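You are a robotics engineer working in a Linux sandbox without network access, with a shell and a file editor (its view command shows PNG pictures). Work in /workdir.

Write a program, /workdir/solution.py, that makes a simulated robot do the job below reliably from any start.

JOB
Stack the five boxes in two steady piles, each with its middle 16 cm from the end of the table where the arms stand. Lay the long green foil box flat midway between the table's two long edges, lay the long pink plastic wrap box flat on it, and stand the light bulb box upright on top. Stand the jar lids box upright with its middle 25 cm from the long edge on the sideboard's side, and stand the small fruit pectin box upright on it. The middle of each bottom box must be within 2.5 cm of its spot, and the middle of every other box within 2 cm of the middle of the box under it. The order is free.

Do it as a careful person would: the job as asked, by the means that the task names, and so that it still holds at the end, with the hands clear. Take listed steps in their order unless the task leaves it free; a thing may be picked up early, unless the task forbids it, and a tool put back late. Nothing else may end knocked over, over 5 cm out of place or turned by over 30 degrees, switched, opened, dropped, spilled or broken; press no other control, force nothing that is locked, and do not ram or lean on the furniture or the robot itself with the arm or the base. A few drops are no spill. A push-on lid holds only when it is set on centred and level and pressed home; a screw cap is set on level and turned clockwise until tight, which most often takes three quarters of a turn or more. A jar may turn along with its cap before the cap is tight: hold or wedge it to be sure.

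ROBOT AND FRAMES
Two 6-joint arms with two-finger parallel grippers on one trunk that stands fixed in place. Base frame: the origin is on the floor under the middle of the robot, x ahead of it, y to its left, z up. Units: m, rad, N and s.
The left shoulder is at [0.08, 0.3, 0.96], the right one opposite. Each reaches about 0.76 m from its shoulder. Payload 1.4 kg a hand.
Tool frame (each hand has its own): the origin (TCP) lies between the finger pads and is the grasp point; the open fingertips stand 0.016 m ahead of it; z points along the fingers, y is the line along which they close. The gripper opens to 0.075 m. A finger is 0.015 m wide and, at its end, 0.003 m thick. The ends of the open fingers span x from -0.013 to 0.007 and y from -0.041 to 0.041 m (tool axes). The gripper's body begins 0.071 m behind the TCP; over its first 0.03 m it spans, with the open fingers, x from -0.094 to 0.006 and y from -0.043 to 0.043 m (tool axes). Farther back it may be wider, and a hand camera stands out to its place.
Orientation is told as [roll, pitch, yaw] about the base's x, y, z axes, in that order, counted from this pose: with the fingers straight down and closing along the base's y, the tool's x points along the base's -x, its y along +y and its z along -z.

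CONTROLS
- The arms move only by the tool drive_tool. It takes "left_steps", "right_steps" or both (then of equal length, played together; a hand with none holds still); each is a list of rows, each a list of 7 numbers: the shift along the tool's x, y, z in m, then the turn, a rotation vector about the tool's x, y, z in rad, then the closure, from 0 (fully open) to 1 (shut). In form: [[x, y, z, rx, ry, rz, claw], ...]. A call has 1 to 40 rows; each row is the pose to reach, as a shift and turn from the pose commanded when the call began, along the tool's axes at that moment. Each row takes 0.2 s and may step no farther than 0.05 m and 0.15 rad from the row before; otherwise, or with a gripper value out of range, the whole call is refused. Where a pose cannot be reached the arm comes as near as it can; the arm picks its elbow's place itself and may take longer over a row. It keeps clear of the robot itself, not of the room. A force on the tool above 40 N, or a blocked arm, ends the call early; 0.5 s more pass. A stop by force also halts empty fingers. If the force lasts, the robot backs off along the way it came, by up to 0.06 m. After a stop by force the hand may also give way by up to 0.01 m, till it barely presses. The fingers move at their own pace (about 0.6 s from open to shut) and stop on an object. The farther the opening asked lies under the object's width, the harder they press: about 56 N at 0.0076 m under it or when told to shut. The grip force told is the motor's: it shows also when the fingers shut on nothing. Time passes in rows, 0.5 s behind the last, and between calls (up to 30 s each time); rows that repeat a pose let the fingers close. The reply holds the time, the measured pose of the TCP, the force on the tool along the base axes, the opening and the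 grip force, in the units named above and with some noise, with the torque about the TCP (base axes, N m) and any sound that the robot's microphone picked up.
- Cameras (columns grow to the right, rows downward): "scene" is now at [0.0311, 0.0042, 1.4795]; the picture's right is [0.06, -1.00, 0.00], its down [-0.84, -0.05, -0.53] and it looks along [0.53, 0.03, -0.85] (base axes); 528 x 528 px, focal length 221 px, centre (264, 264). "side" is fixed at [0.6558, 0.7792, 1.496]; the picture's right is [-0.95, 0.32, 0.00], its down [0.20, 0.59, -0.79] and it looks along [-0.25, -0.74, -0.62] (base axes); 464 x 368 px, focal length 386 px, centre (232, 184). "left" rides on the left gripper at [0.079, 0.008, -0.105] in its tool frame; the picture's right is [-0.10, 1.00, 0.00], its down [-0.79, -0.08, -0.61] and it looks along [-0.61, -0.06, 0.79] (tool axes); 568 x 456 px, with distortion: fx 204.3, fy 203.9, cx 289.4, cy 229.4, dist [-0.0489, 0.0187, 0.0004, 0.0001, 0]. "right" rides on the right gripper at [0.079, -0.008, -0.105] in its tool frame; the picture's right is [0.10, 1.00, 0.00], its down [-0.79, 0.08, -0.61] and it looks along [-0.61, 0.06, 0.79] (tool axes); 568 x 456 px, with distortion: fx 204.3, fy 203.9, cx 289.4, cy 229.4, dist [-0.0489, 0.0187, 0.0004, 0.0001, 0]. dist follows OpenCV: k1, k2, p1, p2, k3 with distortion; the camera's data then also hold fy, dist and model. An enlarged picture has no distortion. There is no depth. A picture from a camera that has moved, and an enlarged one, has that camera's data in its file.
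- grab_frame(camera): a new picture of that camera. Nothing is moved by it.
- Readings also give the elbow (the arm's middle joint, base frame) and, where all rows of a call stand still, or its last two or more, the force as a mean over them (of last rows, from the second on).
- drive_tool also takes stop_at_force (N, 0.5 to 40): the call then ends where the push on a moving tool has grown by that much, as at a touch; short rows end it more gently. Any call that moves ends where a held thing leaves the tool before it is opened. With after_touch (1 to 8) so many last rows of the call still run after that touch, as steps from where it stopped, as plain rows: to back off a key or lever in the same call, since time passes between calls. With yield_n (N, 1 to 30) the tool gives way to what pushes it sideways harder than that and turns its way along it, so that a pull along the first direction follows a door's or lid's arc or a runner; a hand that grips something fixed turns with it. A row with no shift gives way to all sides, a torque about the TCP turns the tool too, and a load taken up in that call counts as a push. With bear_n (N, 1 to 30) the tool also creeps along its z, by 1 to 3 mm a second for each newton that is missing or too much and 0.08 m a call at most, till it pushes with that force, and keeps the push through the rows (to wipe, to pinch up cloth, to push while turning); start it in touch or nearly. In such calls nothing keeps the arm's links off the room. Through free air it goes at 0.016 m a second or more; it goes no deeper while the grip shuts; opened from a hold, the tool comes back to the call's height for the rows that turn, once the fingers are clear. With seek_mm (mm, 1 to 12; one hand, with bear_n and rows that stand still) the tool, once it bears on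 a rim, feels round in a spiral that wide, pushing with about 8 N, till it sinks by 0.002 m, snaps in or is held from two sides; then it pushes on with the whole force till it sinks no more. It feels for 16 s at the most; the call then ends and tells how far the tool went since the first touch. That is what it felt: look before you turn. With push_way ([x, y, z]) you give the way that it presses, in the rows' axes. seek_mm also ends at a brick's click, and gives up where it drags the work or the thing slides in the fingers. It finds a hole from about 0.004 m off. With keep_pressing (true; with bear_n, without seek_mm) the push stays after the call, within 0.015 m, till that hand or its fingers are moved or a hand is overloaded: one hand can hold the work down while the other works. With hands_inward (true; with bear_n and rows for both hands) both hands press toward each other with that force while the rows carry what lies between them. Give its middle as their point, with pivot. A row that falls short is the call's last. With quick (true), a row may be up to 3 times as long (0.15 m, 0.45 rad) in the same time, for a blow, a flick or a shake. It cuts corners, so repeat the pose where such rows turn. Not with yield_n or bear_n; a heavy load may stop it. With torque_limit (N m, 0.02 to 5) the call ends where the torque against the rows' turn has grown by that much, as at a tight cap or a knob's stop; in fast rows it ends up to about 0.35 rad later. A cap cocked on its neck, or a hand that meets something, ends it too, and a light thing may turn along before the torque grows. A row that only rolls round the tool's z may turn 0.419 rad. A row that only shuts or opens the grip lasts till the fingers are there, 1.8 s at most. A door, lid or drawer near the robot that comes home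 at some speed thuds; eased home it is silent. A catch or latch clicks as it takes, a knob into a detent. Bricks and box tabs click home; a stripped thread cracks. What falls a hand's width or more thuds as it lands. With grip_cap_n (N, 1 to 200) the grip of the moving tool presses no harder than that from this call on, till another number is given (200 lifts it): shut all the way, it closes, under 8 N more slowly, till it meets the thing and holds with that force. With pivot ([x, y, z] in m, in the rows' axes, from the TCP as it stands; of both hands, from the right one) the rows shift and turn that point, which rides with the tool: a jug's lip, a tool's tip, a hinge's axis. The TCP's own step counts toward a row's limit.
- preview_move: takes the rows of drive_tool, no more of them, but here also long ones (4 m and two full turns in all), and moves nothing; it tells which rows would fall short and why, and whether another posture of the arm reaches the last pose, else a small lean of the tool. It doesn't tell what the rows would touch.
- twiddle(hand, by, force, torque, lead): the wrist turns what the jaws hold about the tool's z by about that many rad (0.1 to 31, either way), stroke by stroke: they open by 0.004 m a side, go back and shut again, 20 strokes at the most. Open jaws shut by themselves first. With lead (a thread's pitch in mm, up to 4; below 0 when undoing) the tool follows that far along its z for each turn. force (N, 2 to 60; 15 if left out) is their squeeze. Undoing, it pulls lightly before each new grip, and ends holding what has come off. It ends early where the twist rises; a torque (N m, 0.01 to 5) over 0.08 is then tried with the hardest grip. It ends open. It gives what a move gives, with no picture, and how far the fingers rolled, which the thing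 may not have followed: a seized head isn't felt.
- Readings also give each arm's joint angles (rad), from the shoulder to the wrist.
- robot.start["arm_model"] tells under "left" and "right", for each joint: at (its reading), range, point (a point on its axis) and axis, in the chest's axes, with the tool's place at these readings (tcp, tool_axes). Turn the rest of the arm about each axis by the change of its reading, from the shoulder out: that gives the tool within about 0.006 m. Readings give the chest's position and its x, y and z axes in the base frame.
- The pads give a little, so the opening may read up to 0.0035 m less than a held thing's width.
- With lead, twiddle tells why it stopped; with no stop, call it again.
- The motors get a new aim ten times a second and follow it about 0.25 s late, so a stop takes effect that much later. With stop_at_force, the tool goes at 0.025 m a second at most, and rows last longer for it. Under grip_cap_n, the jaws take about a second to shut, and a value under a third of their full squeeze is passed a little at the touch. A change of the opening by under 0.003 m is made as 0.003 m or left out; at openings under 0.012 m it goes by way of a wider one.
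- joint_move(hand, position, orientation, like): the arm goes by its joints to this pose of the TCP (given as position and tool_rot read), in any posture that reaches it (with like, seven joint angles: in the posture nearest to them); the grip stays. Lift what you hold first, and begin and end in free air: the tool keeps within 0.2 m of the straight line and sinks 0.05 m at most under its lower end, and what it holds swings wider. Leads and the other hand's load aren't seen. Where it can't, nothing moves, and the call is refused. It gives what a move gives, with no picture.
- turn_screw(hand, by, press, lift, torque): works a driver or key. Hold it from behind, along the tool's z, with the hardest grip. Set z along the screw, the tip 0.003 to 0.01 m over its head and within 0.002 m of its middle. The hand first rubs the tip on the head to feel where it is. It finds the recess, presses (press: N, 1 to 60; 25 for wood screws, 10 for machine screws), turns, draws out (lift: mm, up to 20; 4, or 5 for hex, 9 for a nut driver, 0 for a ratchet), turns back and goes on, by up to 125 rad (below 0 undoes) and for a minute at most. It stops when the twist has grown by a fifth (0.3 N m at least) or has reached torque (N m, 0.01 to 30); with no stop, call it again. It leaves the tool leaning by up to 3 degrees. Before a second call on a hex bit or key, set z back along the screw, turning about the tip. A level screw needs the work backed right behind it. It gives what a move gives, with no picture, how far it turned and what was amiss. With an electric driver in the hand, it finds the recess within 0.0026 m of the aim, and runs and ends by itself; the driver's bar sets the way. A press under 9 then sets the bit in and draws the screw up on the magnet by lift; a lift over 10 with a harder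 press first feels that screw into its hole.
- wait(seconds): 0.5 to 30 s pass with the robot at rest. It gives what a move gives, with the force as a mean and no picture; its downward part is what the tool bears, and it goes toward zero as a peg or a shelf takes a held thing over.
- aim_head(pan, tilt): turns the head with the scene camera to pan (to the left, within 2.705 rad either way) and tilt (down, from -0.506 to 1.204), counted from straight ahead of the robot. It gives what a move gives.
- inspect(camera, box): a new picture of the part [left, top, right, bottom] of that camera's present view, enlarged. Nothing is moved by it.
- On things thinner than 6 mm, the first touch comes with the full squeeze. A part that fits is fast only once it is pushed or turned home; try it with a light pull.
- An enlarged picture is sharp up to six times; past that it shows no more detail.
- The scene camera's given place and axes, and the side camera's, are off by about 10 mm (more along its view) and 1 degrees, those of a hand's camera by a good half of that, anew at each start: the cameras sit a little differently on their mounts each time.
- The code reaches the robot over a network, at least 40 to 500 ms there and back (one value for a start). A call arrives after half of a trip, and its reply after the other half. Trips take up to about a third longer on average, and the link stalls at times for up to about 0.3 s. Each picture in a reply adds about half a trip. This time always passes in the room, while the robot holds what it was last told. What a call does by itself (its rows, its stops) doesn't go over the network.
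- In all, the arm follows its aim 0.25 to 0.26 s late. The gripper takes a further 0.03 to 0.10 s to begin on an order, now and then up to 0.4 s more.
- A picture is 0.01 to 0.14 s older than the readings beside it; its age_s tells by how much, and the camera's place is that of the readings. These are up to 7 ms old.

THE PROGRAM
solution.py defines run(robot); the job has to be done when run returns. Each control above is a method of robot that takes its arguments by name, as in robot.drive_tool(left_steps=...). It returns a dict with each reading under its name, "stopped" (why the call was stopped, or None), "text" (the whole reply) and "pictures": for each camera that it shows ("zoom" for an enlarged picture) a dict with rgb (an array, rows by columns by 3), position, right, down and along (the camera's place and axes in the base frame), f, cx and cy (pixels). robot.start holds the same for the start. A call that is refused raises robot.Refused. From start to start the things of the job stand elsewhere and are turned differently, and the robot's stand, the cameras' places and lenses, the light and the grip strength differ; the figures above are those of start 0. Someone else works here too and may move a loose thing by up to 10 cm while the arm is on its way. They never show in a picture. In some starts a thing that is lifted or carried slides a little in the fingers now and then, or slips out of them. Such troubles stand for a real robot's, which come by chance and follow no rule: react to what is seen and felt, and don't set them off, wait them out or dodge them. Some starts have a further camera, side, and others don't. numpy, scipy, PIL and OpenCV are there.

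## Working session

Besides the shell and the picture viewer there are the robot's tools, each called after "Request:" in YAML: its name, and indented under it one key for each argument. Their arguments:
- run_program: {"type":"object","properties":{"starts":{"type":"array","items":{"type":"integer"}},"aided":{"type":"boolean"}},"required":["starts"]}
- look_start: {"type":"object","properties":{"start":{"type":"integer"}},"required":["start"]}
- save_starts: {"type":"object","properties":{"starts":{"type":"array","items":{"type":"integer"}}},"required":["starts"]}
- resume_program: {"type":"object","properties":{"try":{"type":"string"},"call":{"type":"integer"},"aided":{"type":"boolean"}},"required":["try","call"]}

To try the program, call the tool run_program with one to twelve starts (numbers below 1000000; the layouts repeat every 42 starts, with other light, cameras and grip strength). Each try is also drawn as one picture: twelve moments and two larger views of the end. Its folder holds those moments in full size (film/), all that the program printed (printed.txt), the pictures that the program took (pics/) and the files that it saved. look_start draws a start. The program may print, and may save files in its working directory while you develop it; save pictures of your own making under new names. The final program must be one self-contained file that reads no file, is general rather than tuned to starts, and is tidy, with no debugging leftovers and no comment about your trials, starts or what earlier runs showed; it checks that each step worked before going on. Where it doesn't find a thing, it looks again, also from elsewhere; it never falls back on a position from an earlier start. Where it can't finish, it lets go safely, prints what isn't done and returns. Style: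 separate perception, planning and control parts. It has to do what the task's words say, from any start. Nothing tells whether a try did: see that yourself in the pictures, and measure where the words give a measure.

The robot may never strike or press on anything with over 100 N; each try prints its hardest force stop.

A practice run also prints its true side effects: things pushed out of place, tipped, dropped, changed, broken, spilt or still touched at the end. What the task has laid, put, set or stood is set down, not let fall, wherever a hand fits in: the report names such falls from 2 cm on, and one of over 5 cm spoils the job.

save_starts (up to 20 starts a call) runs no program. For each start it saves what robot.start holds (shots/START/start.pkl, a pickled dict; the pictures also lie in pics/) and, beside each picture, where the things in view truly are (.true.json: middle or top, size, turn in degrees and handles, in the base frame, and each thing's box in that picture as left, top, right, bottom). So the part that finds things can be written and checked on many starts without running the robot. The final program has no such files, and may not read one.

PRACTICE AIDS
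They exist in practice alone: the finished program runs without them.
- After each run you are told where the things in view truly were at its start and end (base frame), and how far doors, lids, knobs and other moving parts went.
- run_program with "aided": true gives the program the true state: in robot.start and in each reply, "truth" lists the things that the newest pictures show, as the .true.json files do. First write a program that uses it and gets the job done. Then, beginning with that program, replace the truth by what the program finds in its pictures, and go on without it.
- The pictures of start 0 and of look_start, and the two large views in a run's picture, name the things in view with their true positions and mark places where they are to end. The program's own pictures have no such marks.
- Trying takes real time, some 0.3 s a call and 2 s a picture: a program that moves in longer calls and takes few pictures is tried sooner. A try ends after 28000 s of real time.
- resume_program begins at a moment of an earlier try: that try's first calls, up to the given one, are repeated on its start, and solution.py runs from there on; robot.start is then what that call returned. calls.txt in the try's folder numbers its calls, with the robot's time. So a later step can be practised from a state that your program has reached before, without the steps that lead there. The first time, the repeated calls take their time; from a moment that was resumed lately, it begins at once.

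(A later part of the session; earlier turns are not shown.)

View /workdir/v/m.png

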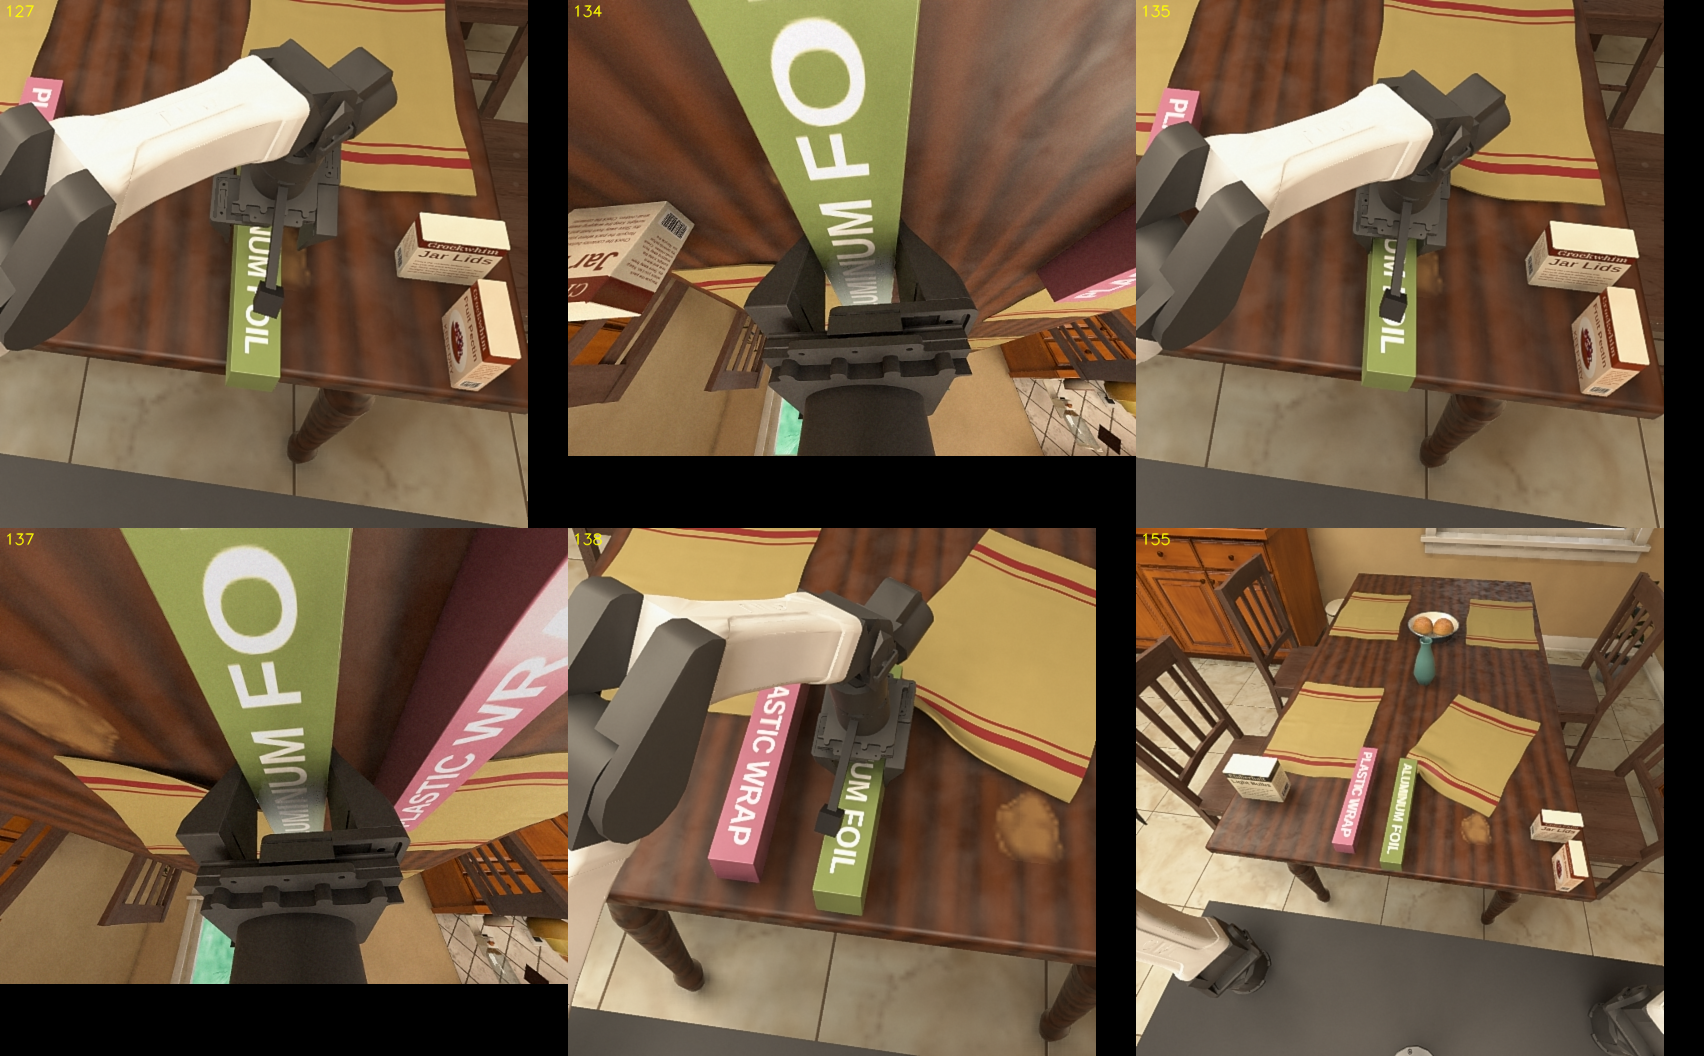

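```bash
cd /workdir; wc -l src/*; cat dev/build.sh; cat src/a_geometry.py src/b_outline.py
```

```text
  274 src/a_geometry.py
  313 src/b_outline.py
  187 src/c_belief.py
  274 src/d_eyes.py
  483 src/e_plan.py
  399 src/f_control.py
 1930 total
#!/bin/bash
# build.sh [run|final]: joins the parts into dev/sol.py and solution.py
cd /workdir; cat src/[a-z]_*.py > dev/sol.py
v=$(md5sum dev/sol.py | cut -c1-8); mkdir -p dev/vers; cp dev/sol.py dev/vers/s_$v.py
if [ "$1" = final ]; then cp dev/sol.py solution.py; elif [ "$1" = run ]; then (cat dev/sol.py dev/rec.py; echo "_VERSION='s_$v'") > solution.py; fi
echo s_$v
"""Stack five boxes in two piles at the near end of a dining table.

Geometry    poses, the arms' kinematics and the shape of the robot
Perception  box, table and finger outlines in pictures, fused in one Kalman filter
Planning    which box goes where next, by which grasp and along which way
Control     arm motion, the checked steps of a transfer, and the job's loop
"""
from dataclasses import dataclass, replace

import cv2
import numpy as np
from scipy.linalg import block_diag
from scipy.spatial.transform import Rotation

# Length, thickness and height of each thing as it is to stand, in m.
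SIZES = {
    'foil': (0.31, 0.05, 0.05),
    'wrap': (0.31, 0.05, 0.05),
    'bulbs': (0.12, 0.062, 0.115),
    'lids': (0.09, 0.035, 0.09),
    'pectin': (0.08, 0.028, 0.10),
    'table': (1.70, 0.96, 0.025),
}
HALF = {name: np.array(size) / 2 for name, size in SIZES.items()}
MASS = {'foil': 0.24, 'wrap': 0.23, 'bulbs': 0.11, 'lids': 0.11, 'pectin': 0.08}
TABLE_HEIGHT = 0.76

# The job: the boxes in the order of work, each with what it is to rest on.
SUPPORT = {'foil': 'table', 'wrap': 'foil', 'lids': 'table', 'pectin': 'lids', 'bulbs': 'wrap'}
BOXES = tuple(SUPPORT)
FROM_END = 0.16
FROM_RIGHT_EDGE = {'foil': HALF['table'][1], 'lids': 0.25}

SIDES = ('left', 'right')
FULL_OPENING = 0.075


# ======================================================================================
# Geometry. Poses are 4 x 4 matrices, twists are (shift, turn); both may come in stacks.
# ======================================================================================

UP = np.array([0.0, 0.0, 1.0])
TOOL_DOWN = np.diag([-1.0, 1.0, -1.0])


def norm(v):
    return np.linalg.norm(v, axis=-1)


def unit(v):
    return v / np.maximum(norm(v), 1e-12)[..., None]


def wrap_angle(angle):
    return (angle + np.pi) % (2 * np.pi) - np.pi


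def grid(*axes):
    """All combinations of the given values, one array for each argument."""
    return [a.ravel() for a in np.meshgrid(*axes, indexing='ij')]


def rot(v):
    v = np.array(v, float)
    return Rotation.from_rotvec(v.reshape(-1, 3)).as_matrix().reshape(v.shape[:-1] + (3, 3))


def turn(axis, angle):
    """Rotation about coordinate axis 0, 1 or 2."""
    return rot(np.asarray(angle)[..., None] * np.eye(3)[axis])


def rotvec(R):
    return Rotation.from_matrix(R.reshape(-1, 3, 3)).as_rotvec().reshape(R.shape[:-2] + (3,))


def orthonormal(R):
    u, _, vt = np.linalg.svd(R)
    return u @ vt


def pose(R=np.eye(3), p=(0.0, 0.0, 0.0)):
    T = np.zeros(np.broadcast_shapes(np.shape(R)[:-2], np.shape(p)[:-1]) + (4, 4))
    T[..., :3, :3], T[..., :3, 3], T[..., 3, 3] = R, p, 1.0
    return T


def place(T):
    return T[..., :3, 3]


def axes(T):
    return T[..., :3, :3]


def times(R, v):
    return (R @ v[..., None])[..., 0]


def inv(T):
    R = np.swapaxes(axes(T), -1, -2)
    return pose(R, -times(R, place(T)))


def apply(T, points):
    return points @ np.swapaxes(axes(T), -1, -2) + place(T)[..., None, :]


def shifted(T, shift):
    return pose(axes(T), place(T) + shift)


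def pivoted(point, twist):
    """The motion that turns about a point and then shifts."""
    R = rot(twist[..., 3:])
    return pose(R, point + twist[..., :3] - times(R, point))


def screw(twist):
    v, w = twist[..., :3], twist[..., 3:]
    wv = np.cross(w, v)
    return pose(rot(w), v + wv / 2 + np.cross(w, wv) / 6)


def unscrew(T):
    p, w = place(T), rotvec(axes(T))
    wp = np.cross(w, p)
    return np.concatenate([p - wp / 2 + np.cross(w, wp) / 12, w], axis=-1)


def tool_pose(position, rpy):
    return pose(Rotation.from_euler('xyz', rpy).as_matrix() @ TOOL_DOWN, position)


def tool_rpy(T):
    return Rotation.from_matrix(axes(T) @ TOOL_DOWN).as_euler('xyz')


def box_distance(points, T, half):
    """Signed distance of points from a box."""
    d = np.abs((points - place(T)) @ axes(T)) - half
    return norm(np.maximum(d, 0)) + np.minimum(d.max(axis=-1), 0)


def resting_frame(name, T):
    """A box's axes, renamed so that z points up and y across it, and its half sizes in them."""
    R = axes(T)
    up = np.abs(R[2]).argmax()
    across = min((a for a in range(3) if a != up), key=lambda a: HALF[name][a])
    y, z = np.eye(3)[across], np.eye(3)[up] * np.sign(R[2, up])
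    renaming = np.stack([np.cross(y, z), y, z], axis=1)
    return pose(renaming), np.abs(HALF[name] @ renaming)


def levelled(name, T, floor):
    """The pose in which a box comes to rest on a level surface."""
    frame, half = resting_frame(name, T)
    x = (T @ frame)[:3, 0]
    return pose(turn(2, np.arctan2(x[1], x[0])), [*place(T)[:2], floor + half[2]]) @ inv(frame)


def top_of(name, T):
    return place(T)[2] + resting_frame(name, T)[1][2]


def bottom_of(name, T):
    return place(T)[2] - resting_frame(name, T)[1][2]


def lowest_point(name, T):
    return T[..., 2, 3] - np.abs(T[..., 2, :3]) @ HALF[name]


class Kinematics:
    """One arm: a swivel, three parallel hinges and a wrist with two axes."""

    LINK_MASSES = (1.3, 1.0, 0.8, 0.7)

    def __init__(self, model, chest):
        self.joints = [i for i, axis in enumerate(model['axis']) if norm(np.array(axis)) > 0.5]
        self.at, self.range, points, directions = (
            np.array(model[key], float)[self.joints] for key in ('at', 'range', 'point', 'axis'))
        self.points = P = apply(chest, points)
        self.directions = A = unit(directions @ axes(chest).T)
        self.tool = chest @ pose(orthonormal(np.array(model['tool_axes']).T), model['tcp'])
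        wrist = P[4] + A[4] * ((P[5] - P[4]) @ A[4])
        self.wrist = apply(inv(self.tool), wrist[None])[0]
        self.base = np.array([P[0, 0], P[0, 1], P[1, 2]])
        self.offset = (P[1] - self.base) @ np.cross(A[1], UP)
        self.upper, self.fore, self.neck = norm(np.array([P[2] - P[1], P[3] - P[2], wrist - P[3]]))
        self.sign = np.sign([A[0] @ UP, 1, 1, 1, A[4] @ np.cross(A[1], wrist - P[3]),
                             A[5] @ self.tool[:3, 2]])
        self.zero = self.at - self.sign * self._angles(self.tool)[0]

    def _angles(self, T):
        z = T[..., :3, 2]
        wrist = place(T) + axes(T) @ self.wrist - self.base
        out = unit(wrist * [1, 1, 0])
        side = np.cross(UP, out)
        across = np.sum(z * side, axis=-1)
        neck = unit(z - across[..., None] * side)
        hinge = np.cross(side, neck)
        reach = wrist - self.neck * neck - self.offset * out
        d, a, b = norm(reach), self.upper, self.fore
        shoulder = (-np.arctan2(reach[..., 2], np.sum(reach * out, axis=-1))
                    - np.arccos(np.clip((a * a + d * d - b * b) / (2 * a * d), -1, 1)))
        elbow = np.arccos(np.clip((d * d - a * a - b * b) / (2 * a * b), -1, 1))
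        pitch = np.arctan2(-neck[..., 2], np.sum(neck * out, axis=-1))
        roll = np.arctan2(-np.sum(hinge * T[..., :3, 1], axis=-1), np.sum(hinge * T[..., :3, 0], axis=-1))
        angles = [np.arctan2(out[..., 1], out[..., 0]), shoulder, elbow,
                  wrap_angle(pitch - shoulder - elbow), -np.arcsin(np.clip(across, -1, 1)), roll]
        return np.stack(angles, axis=-1), a + b - d

    def inverse(self, T):
        """Joint angles for tool poses, and the length of arm to spare."""
        angles, spare = self._angles(T)
        return self.zero + self.sign * angles, spare

    def spare(self, q):
        a, b = self.upper, self.fore
        elbow = (q[..., 2] - self.zero[2]) * self.sign[2]
        return np.sign(elbow) * (a + b - np.sqrt(a * a + b * b + 2 * a * b * np.cos(elbow)))

    def room(self, q):
        """How far the joints are from their stops."""
        return np.minimum(q - self.range[:, 0], self.range[:, 1] - q).min(axis=-1)

    def chain(self, q):
        """A point on each joint's axis, the axes, and the tool's pose."""
        T, points, directions = np.eye(4), [], []
        for j, (p, a) in enumerate(zip(self.points, self.directions)):
            R = rot(a * (q[..., j, None] - self.at[j]))
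            T = T @ pose(R, p - R @ p)
            points.append(axes(T) @ p + place(T))
            directions.append(axes(T) @ a)
        return np.stack(points, axis=-2), np.stack(directions, axis=-2), T @ self.tool

    def forward(self, q):
        return self.chain(q)[2]

    def torques(self, q, load=0.0, load_centre=np.zeros(3)):
        """What the weight of the arm, and of a load that rides with the tool, does to each joint."""
        P, A, T = self.chain(q)
        wrist = place(T) + axes(T) @ self.wrist
        centres = [(P[..., 1, :] + P[..., 2, :]) / 2, (P[..., 2, :] + P[..., 3, :]) / 2,
                   0.3 * P[..., 3, :] + 0.7 * wrist, 0.6 * wrist + 0.4 * place(T), place(T) + axes(T) @ load_centre]
        total = 0.0
        for centre, mass, last in zip(centres, self.LINK_MASSES + (load,), (1, 2, 3, 4, 5)):
            moment = np.sum(np.cross(centre[..., None, :] - P, -9.81 * mass * UP) * A, axis=-1)
            total = total + moment * (np.arange(6) <= last)
        return total


# Cuts through a finger: z, thickness, and x of the edge away from the camera.
FINGER_CUTS = ((0.015, 0.003, -0.008), (0.005, 0.004, -0.014), (-0.005, 0.005, -0.021),
               (-0.015, 0.007, -0.029), (-0.026, 0.011, -0.041), (-0.037, 0.016, -0.053),
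               (-0.049, 0.021, -0.072), (-0.061, 0.026, -0.093))


def gripper_parts(opening):
    """Both fingers, the body and the camera, each as balls (x, y, z, radius) in the tool frame."""
    fingers = [[(x, side * (opening + t) / 2, z, t / 2) for z, t, back in FINGER_CUTS
                for x in np.linspace(0.006 - t / 2, back + t / 2, 3)] for side in (1, -1)]
    body = [(x, y, -0.083, 0.013) for x in (-0.006, -0.031, -0.057, -0.082) for y in (-0.03, 0, 0.03)]
    body += [(-0.044, 0, -0.11, 0.034), (-0.044, 0, -0.166, 0.055)]
    camera = [(x, 0, -0.118, 0.01) for x in (0, 0.02, 0.04, 0.06)] + [(0.087, 0, -0.115, 0.022)]
    return [np.array(part) for part in (*fingers, body, camera)]


def link_balls(points):
    """Balls along the upper arm and the forearm, from the points on the joints' axes."""
    share = np.linspace(0, 1, 6)[:, None]
    links = [points[..., j, None, :] * (1 - share) + points[..., j + 1, None, :] * share for j in (1, 2)]
    return links, np.full(len(share), 0.05)


# ======================================================================================
# Perception
# ======================================================================================

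GREEN, PINK, CREAM, WOOD, GREY = range(5)
PAINT = {'foil': GREEN, 'wrap': PINK, 'bulbs': CREAM, 'lids': CREAM, 'pectin': CREAM, 'table': WOOD}
BAND = 0.19     # share of a cream box's height that its dark band takes, at the top
SHADE = 75      # brightness under which an edge may well not show


def paints(rgb):
    """How well each pixel fits each paint, from 0 to 1."""
    def above(value, width):
        return np.clip(0.5 + value / (2 * width), 0, 1)

    c = np.log(cv2.GaussianBlur(rgb, (0, 0), 0.7) + 6)
    red, blue, light = c[..., 0] - c[..., 1], c[..., 2] - c[..., 1], c[..., 1]
    shade = above(4.5 - light, 0.25)
    green = (above(0.055 + 0.13 * shade * above(-0.6 - blue, 0.1) - red, 0.04)
             * above(-0.2 - blue, 0.1) * above(light - 3.4, 0.2))
    pink = above(red - 0.12, 0.06) * above(blue - 0.02 + 0.2 * above(red - 0.5, 0.15), 0.04)
    cream = (above(0.29 + 0.1 * (1 - shade) - red, 0.05) * above(red + 0.07, 0.04) * above(blue + 0.47, 0.06)
             * above(light - 4.55, 0.15) * (1 - pink))
    wood = above(red - 0.15, 0.05) * above(red + blue + 0.08, 0.05) * above(4.9 - light, 0.2) * (1 - pink)
    grey = above(4.55 - light, 0.2) * above(0.3 - red, 0.1)
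    return np.dstack([green, pink * above(light - 3.3, 0.2), cream, wood, grey])


def sample(image, pixels):
    """Interpolated values of an image of up to four channels."""
    flat = pixels.reshape(len(pixels), -1, 2).astype(np.float32)
    values = cv2.remap(image, flat[..., 0], flat[..., 1], cv2.INTER_LINEAR)
    return values.reshape(pixels.shape[:-1] + image.shape[2:])


def camera_pose(picture):
    return pose(orthonormal(np.array([picture[k] for k in ('right', 'down', 'along')]).T), picture['position'])


def white_balance(camera, picture):
    """Gains that undo a camera's colour cast, from the robot's own grey in its picture: shelf or wrist."""
    view = View(picture)
    if camera == 'scene':
        shelf = np.stack(grid(np.linspace(0.02, 0.12, 10), np.linspace(-0.18, 0.18, 30), (0.89,)), axis=1)
        pixels, usual = view.pixels(apply(inv(camera_pose(picture)), shelf)), (80.5, 73.0, 65.5)
    else:
        pixels, usual = view.centre + np.stack(grid(range(-25, 26, 2), range(160, 211, 2)), axis=1), (55.0, 46.5, 39.5)
    gains = usual / np.maximum(np.median(view.lookup(view.rgb, pixels), axis=0), 1)
    return np.clip(gains / gains[1], 0.6, 1.6) * np.clip(gains[1] ** 0.5, 0.75, 1.35)


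class View:
    """A picture without distortion or colour cast, its paints, and a mask of the pixels that count."""

    def __init__(self, picture, gains=np.ones(3)):
        self.f = picture['f']
        self.centre = np.array([picture['cx'], picture['cy']]) - 0.5
        rgb = np.minimum(picture['rgb'] * gains, 255 * gains.min()).astype(np.float32)
        self.valid = np.ones(rgb.shape[:2], np.float32)
        if 'dist' in picture:
            lens, pinhole = (np.array([[self.f, 0, self.centre[0]], [0, fy, self.centre[1]], [0, 0, 1]])
                             for fy in (picture['fy'], self.f))
            rgb, self.valid = (cv2.undistort(image, lens, np.array(picture['dist'], float), None, pinhole)
                               for image in (rgb, self.valid))
        self.rgb = cv2.GaussianBlur(rgb, (0, 0), 0.6)
        self.paints, self.pairs = paints(rgb), {}

    def pixels(self, points):
        return points[..., :2] / np.maximum(points[..., 2:], 1e-3) * self.f + self.centre

    def lookup(self, image, pixels):
        height, width = self.valid.shape
        return image[np.clip(pixels[..., 1] + 0.5, 0, height - 1).astype(int),
                     np.clip(pixels[..., 0] + 0.5, 0, width - 1).astype(int)]

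    def cover(self, centres, radii):
        """Take the convex hull of some balls out of the pixels that count."""
        ring = turn(2, np.arange(8) * np.pi / 4)[:, :, 0]
        points = (centres[:, None] + radii[:, None, None] * ring).reshape(-1, 3)
        points = points[points[:, 2] > 0.01]
        if len(points):
            hull = cv2.convexHull(np.clip(self.pixels(points), -5000, 5000).astype(np.int32))
            cv2.fillConvexPoly(self.valid, hull, 0)

    def own_and_foreign(self, paint):
        """A paint, and the paints that rule it out."""
        if paint not in self.pairs:
            foreign = self.paints[..., [other for other in (GREEN, PINK, WOOD) if other != paint]]
            self.pairs[paint] = np.dstack([self.paints[..., paint], foreign.max(axis=2)])
        return self.pairs[paint]

    def blurred(self, paint, sigma):
        def blur(image):
            return cv2.GaussianBlur(image, (0, 0), sigma, borderType=cv2.BORDER_CONSTANT)
        return blur(self.paints[..., paint] * self.valid) / (blur(self.valid) + 1e-3)

    def slopes(self, paint, sigma):
        down, right = np.gradient(self.blurred(paint, sigma))
        slopes = np.dstack([right, down]) * (2.5 * sigma * self.valid[..., None])
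        slopes[[0, -1]] = slopes[:, [0, -1]] = 0
        return slopes


class Outline:
    """Short pieces of the borders of a thing's painted faces, in the thing's frame."""

    def __init__(self, borders, paint, spacing):
        """A border: its ends, its face's normal and width, the way out of that face,
        and whether the next face has the same paint."""
        pieces = []
        for start, end, face, width, out, joined in borders:
            count = int(np.ceil(norm(end - start) / spacing))
            along = (end - start) / count
            pieces += [(start + along * (i + 0.5), along, face, width, out, joined) for i in range(count)]
        self.point, self.along, self.face, self.width, self.out, self.joined = map(np.array, zip(*pieces))
        self.paint = paint

    @classmethod
    def of_box(cls, name):
        half = HALF[name] - (0.002 * (1 - UP) if name == 'table' else 0.0003)      # edges are rounded
        basis, banded, borders = np.eye(3), PAINT[name] == CREAM, []
        for a, side_a, b, side_b in zip(*grid(range(3), (-1, 1), range(3), (-1, 1))):
            if a == b:
                continue
            low, high = -half, half - (2 * half[2] * BAND * UP if banded and a != 2 else 0)
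            start, end = low.copy(), high.copy()
            start[a] = end[a] = side_a * half[a]
            start[b] = end[b] = high[b] if side_b > 0 else low[b]
            at_top = (a, side_a) == (2, 1) or (b, side_b) == (2, 1)
            borders.append((start, end, side_a * basis[a], high[b] - low[b], side_b * basis[b],
                            not (banded and at_top)))
        return cls(borders, PAINT[name], 0.02 if name == 'table' else 0.006)

    @classmethod
    def of_fingers(cls):
        borders = []
        for side in (1, -1):
            corners = (FINGER_RIM + [0, FULL_OPENING / 2, 0]) * [1, side, 1]
            towards_camera = unit(np.array([0.08, 0, -0.105]) - corners.mean(axis=0))
            for start, end in zip(corners, corners[1:]):
                out = side * unit(np.cross(end - start, towards_camera))
                borders.append((start, end, towards_camera, 0.02, out, False))
        return cls(borders, GREY, 0.002)


# An open finger's rim as its camera sees it, with y counted from its pad.
FINGER_RIM = np.array([(0.007, 0.0138, -0.03), (0.007, 0.0066, -0.0129), (0.007, 0.0018, 0.0142),
                       (0.0046, 0.0, 0.0166), (-0.008, 0.0, 0.0156), (-0.0363, 0.0, -0.025)])
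OUTLINES = {name: Outline.of_box(name) for name in SIZES} | {'fingers': Outline.of_fingers()}


def hidden(points, T, half):
    """Which points, given in the camera's frame, lie behind a box."""
    origin, rays = place(inv(T)), points @ axes(T)
    rays = np.where(np.abs(rays) < 1e-9, 1e-9, rays)
    a, b = (-half - origin) / rays, (half - origin) / rays
    near, far = np.minimum(a, b).max(axis=-1), np.maximum(a, b).min(axis=-1)
    return (near < far) & (near < 0.995) & (far > 0)


class Trace:
    """The pieces of an outline that a view should show; all poses are in the camera's frame."""

    def __init__(self, view, name, poses):
        outline, T = OUTLINES[name], poses[name]
        X, R = apply(T, outline.point), axes(T)
        pixels = view.pixels(X)
        along = view.pixels(X + outline.along @ R.T / 2) - view.pixels(X - outline.along @ R.T / 2)
        normal = unit(along[:, ::-1] * [1, -1])
        outward = np.sum(normal * (pixels - view.pixels(X - outline.out @ R.T * 0.002)), axis=1) / 0.002
        keep = ((np.sum(X * (outline.face @ R.T), axis=1) < 0) & (X[:, 2] > 0.02)
                & (np.abs(outward) * outline.width > 2))
        for other, U in poses.items():
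            if other not in (name, 'table'):
                keep &= ~hidden(X, U, HALF[other])
        self.paint, self.pose = outline.paint, T
        self.point, self.pixels = outline.point[keep], pixels[keep]
        self.normal, self.length = (normal * np.sign(outward)[:, None])[keep], norm(along)[keep]
        self.crease = (outline.joined & (np.sum(X * (outline.out @ R.T), axis=1) < 0))[keep]
        self.lengthwise = np.abs(unit(outline.along[keep])[:, 0]) > 0.5

    def jacobian(self, view):
        """How far each piece moves along its normal, in pixels, for a twist of the thing."""
        X = apply(self.pose, self.point)
        depthwise = -np.sum(self.normal * X[:, :2], axis=1, keepdims=True) / X[:, 2:]
        shift = (np.hstack([self.normal, depthwise]) * view.f / X[:, 2:]) @ axes(self.pose)
        return np.hstack([shift, np.cross(self.point, shift)])

    def edges(self, view, reach):
        """For each piece: the offset of the best edge near it, its strength, and how well it is in view."""
        if not len(self.point):
            return np.zeros(0), np.zeros(0), np.zeros(0)
        steps = np.arange(-reach - 4.0, reach + 5.0)
        tangent = self.normal[:, ::-1] * [-1, 1]
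        at = (self.pixels[:, None, None] + self.normal[:, None, None] * steps[:, None, None]
              + tangent[:, None, None] * np.array([[-1.5], [0], [1.5]]))
        colour = sample(view.rgb, at).mean(axis=2)
        paint, foreign = sample(view.own_and_foreign(self.paint), at).mean(axis=2).transpose(2, 0, 1)
        valid = sample(view.valid, at).min(axis=2) > 0.9
        valid = valid[:, 2:-6] & valid[:, 6:-2]
        change = norm(colour[:, 2:] - colour[:, :-2])
        before, here, after = change[:, 2:-4], change[:, 3:-3], change[:, 4:-2]
        likely = paint if self.paint == WOOD else np.maximum(paint, 0.4 * (1 - foreign))      # in shade or glare
        inside = np.maximum(likely[:, 2:-6], likely[:, 1:-7])
        outside = np.minimum(paint[:, 6:-2], paint[:, 7:-1])
        fit = inside * np.where(self.crease[:, None], 0.5 * outside, 1 - 0.7 * outside)
        strength = (here / (here + 25) * fit * valid * (here >= before) * (here > after)
                    * np.exp(-0.5 * (steps[4:-4] / reach) ** 2))
        best = np.arange(len(strength)), strength.argmax(axis=1)
        fine = (before - after)[best] / np.minimum((before - 2 * here + after)[best], -1e-6) / 2
        strength = np.where(strength[best] > 0.1, strength[best], 0)
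        in_shade = (strength == 0) & (colour[:, reach + 2:reach + 7].max(axis=(1, 2)) < SHADE)
        return steps[4:-4][best[1]] + fine * (strength > 0), strength, valid[:, reach] * np.where(in_shade, 0.25, 1)


@dataclass
class Sighting:
    """What one picture says about one thing."""
    fitted: np.ndarray      # its likeliest pose in the camera's frame
    pose: np.ndarray        # the same by this picture alone
    cov: np.ndarray
    seen: float             # pixels of outline that should show
    share: float            # of those, the share that does

    @property
    def good(self):
        return self.seen > 40 and self.share > 0.55

    @property
    def sure(self):
        return self.seen > 150 and self.share > 0.66

    @property
    def missed(self):
        return self.seen > 100 and self.share < 0.4


def search(view, poses, spread, rng):
    """Twists that bring the outlines near their paints' borders, from coarse to fine."""
    mean, cov, weight = np.zeros(len(spread)), spread, np.linalg.inv(spread)
    for _ in range(9):
        moved = dict(zip(poses, np.array(list(poses.values())) @ screw(mean.reshape(-1, 6))))
        traces = [Trace(view, name, moved) for name in poses]
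        draws = rng.multivariate_normal(mean, cov, 500, method='eigh')
        draws[0] = mean
        twists = draws.reshape(len(draws), -1, 6)
        strays = np.concatenate([((twists[:40, k] - twists[0, k]) @ trace.jacobian(view).T).std(axis=0)
                                 [view.lookup(view.valid, trace.pixels) > 0] for k, trace in enumerate(traces)])
        if not len(strays) or np.percentile(strays, 70) < 1.5:
            break
        sigma = np.clip(0.6 * np.percentile(strays, 70), 2, 12)
        slopes = {paint: view.slopes(paint, sigma) for paint in {trace.paint for trace in traces}}
        score = -np.sum(draws @ weight * draws, axis=1) / 2
        for k, (T, trace) in enumerate(zip(poses.values(), traces)):
            rim = ~trace.crease
            found = view.lookup(slopes[trace.paint], view.pixels(apply(T @ screw(twists[:, k]), trace.point[rim])))
            score -= np.einsum('mni,ni,n->m', found, trace.normal[rim], np.sqrt(np.minimum(trace.length[rim], 9)) / 2)
        best = draws[np.argsort(-score)[:25]]
        mean, cov = best.mean(axis=0), 0.2 * cov + 1.1 * np.cov(best.T)
    return mean


def track(view, poses, spread, rng, others=None):
    """Fit outlines to a view. spread is the joint covariance of the poses' twists."""
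    z, weight = search(view, poses, spread, rng), np.linalg.inv(spread)
    for reach in (6, 4, 3, 2, 2):
        moved = dict(zip(poses, np.array(list(poses.values())) @ screw(z.reshape(-1, 6))))
        traces = [Trace(view, name, (others or {}) | moved) for name in poses]
        found = [(trace.jacobian(view), *trace.edges(view, reach)) for trace in traces]
        step = np.zeros_like(z)
        for _ in range(4):
            normals, pulls = [], []
            for trace, (J, offset, strength, _), twist in zip(traces, found, step.reshape(-1, 6)):
                trust = strength * np.minimum(trace.length / 6, 1) / (1 + ((offset - J @ twist) / (0.35 * reach)) ** 2)
                normals.append(J.T @ (J * trust[:, None]))
                pulls.append(J.T @ (offset * trust))
            step = np.linalg.solve(block_diag(*normals) + weight, np.concatenate(pulls) - weight @ z)
        z = z + step
    sightings = {}
    for name, trace, (J, offset, strength, in_view), twist, H, pull in zip(
            poses, traces, found, step.reshape(-1, 6), normals, pulls):
        length = np.minimum(trace.length, 12) * in_view * ~trace.crease
        hit = (strength > 0) & (np.abs(offset - J @ twist) < 1.5)
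        share = min((length[part] @ hit[part] + 8) / (length[part].sum() + 8)
                    for part in (trace.lengthwise, ~trace.lengthwise))
        cov = np.linalg.inv(H + np.diag([1e3] * 3 + [10] * 3))
        depth = np.append(0.003 * place(trace.pose) @ axes(trace.pose), np.zeros(3))
        sightings[name] = Sighting(
            trace.pose @ screw(twist), trace.pose @ screw(twist + cov @ (pull - H @ twist)),
            4 * cov + np.outer(depth, depth) + np.diag([0.0004] * 3 + [0.003] * 3) ** 2, length.sum(), share)
    return sightings


def contrast(view, name, poses, depth=0.007):
    """For many guessed poses of a thing: how much more of its paint lies inside its outline than outside."""
    outline = OUTLINES[name]
    point, face, out, joined = (a[::3] for a in (outline.point, outline.face, outline.out, outline.joined))
    sigma = max(1.0, 0.6 * depth * view.f / np.median(place(poses)[:, 2]))
    paint = view.blurred(outline.paint, sigma)
    own = paint - sum(view.blurred(other, sigma) for other in (GREEN, PINK) if other != outline.paint)
    scores = []
    for part in np.array_split(poses, len(poses) // 2000 + 1):
        eye = place(inv(part))
        shown = eye @ face.T > np.sum(point * face, axis=1)
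        crease = joined & (eye @ out.T > np.sum(point * out, axis=1))
        inner, outer = (view.pixels(apply(part, point + way * depth * out)) for way in (-1, 1))
        shown = shown * view.lookup(view.valid, outer)
        inside, outside = view.lookup(own, inner), view.lookup(paint, outer)
        score = np.where(crease, 0.3 * inside, inside - outside)
        scores.append(np.sum(score * shown, axis=1) / (shown.sum(axis=1) + 0.15 * len(point)))
    return np.concatenate(scores)
```

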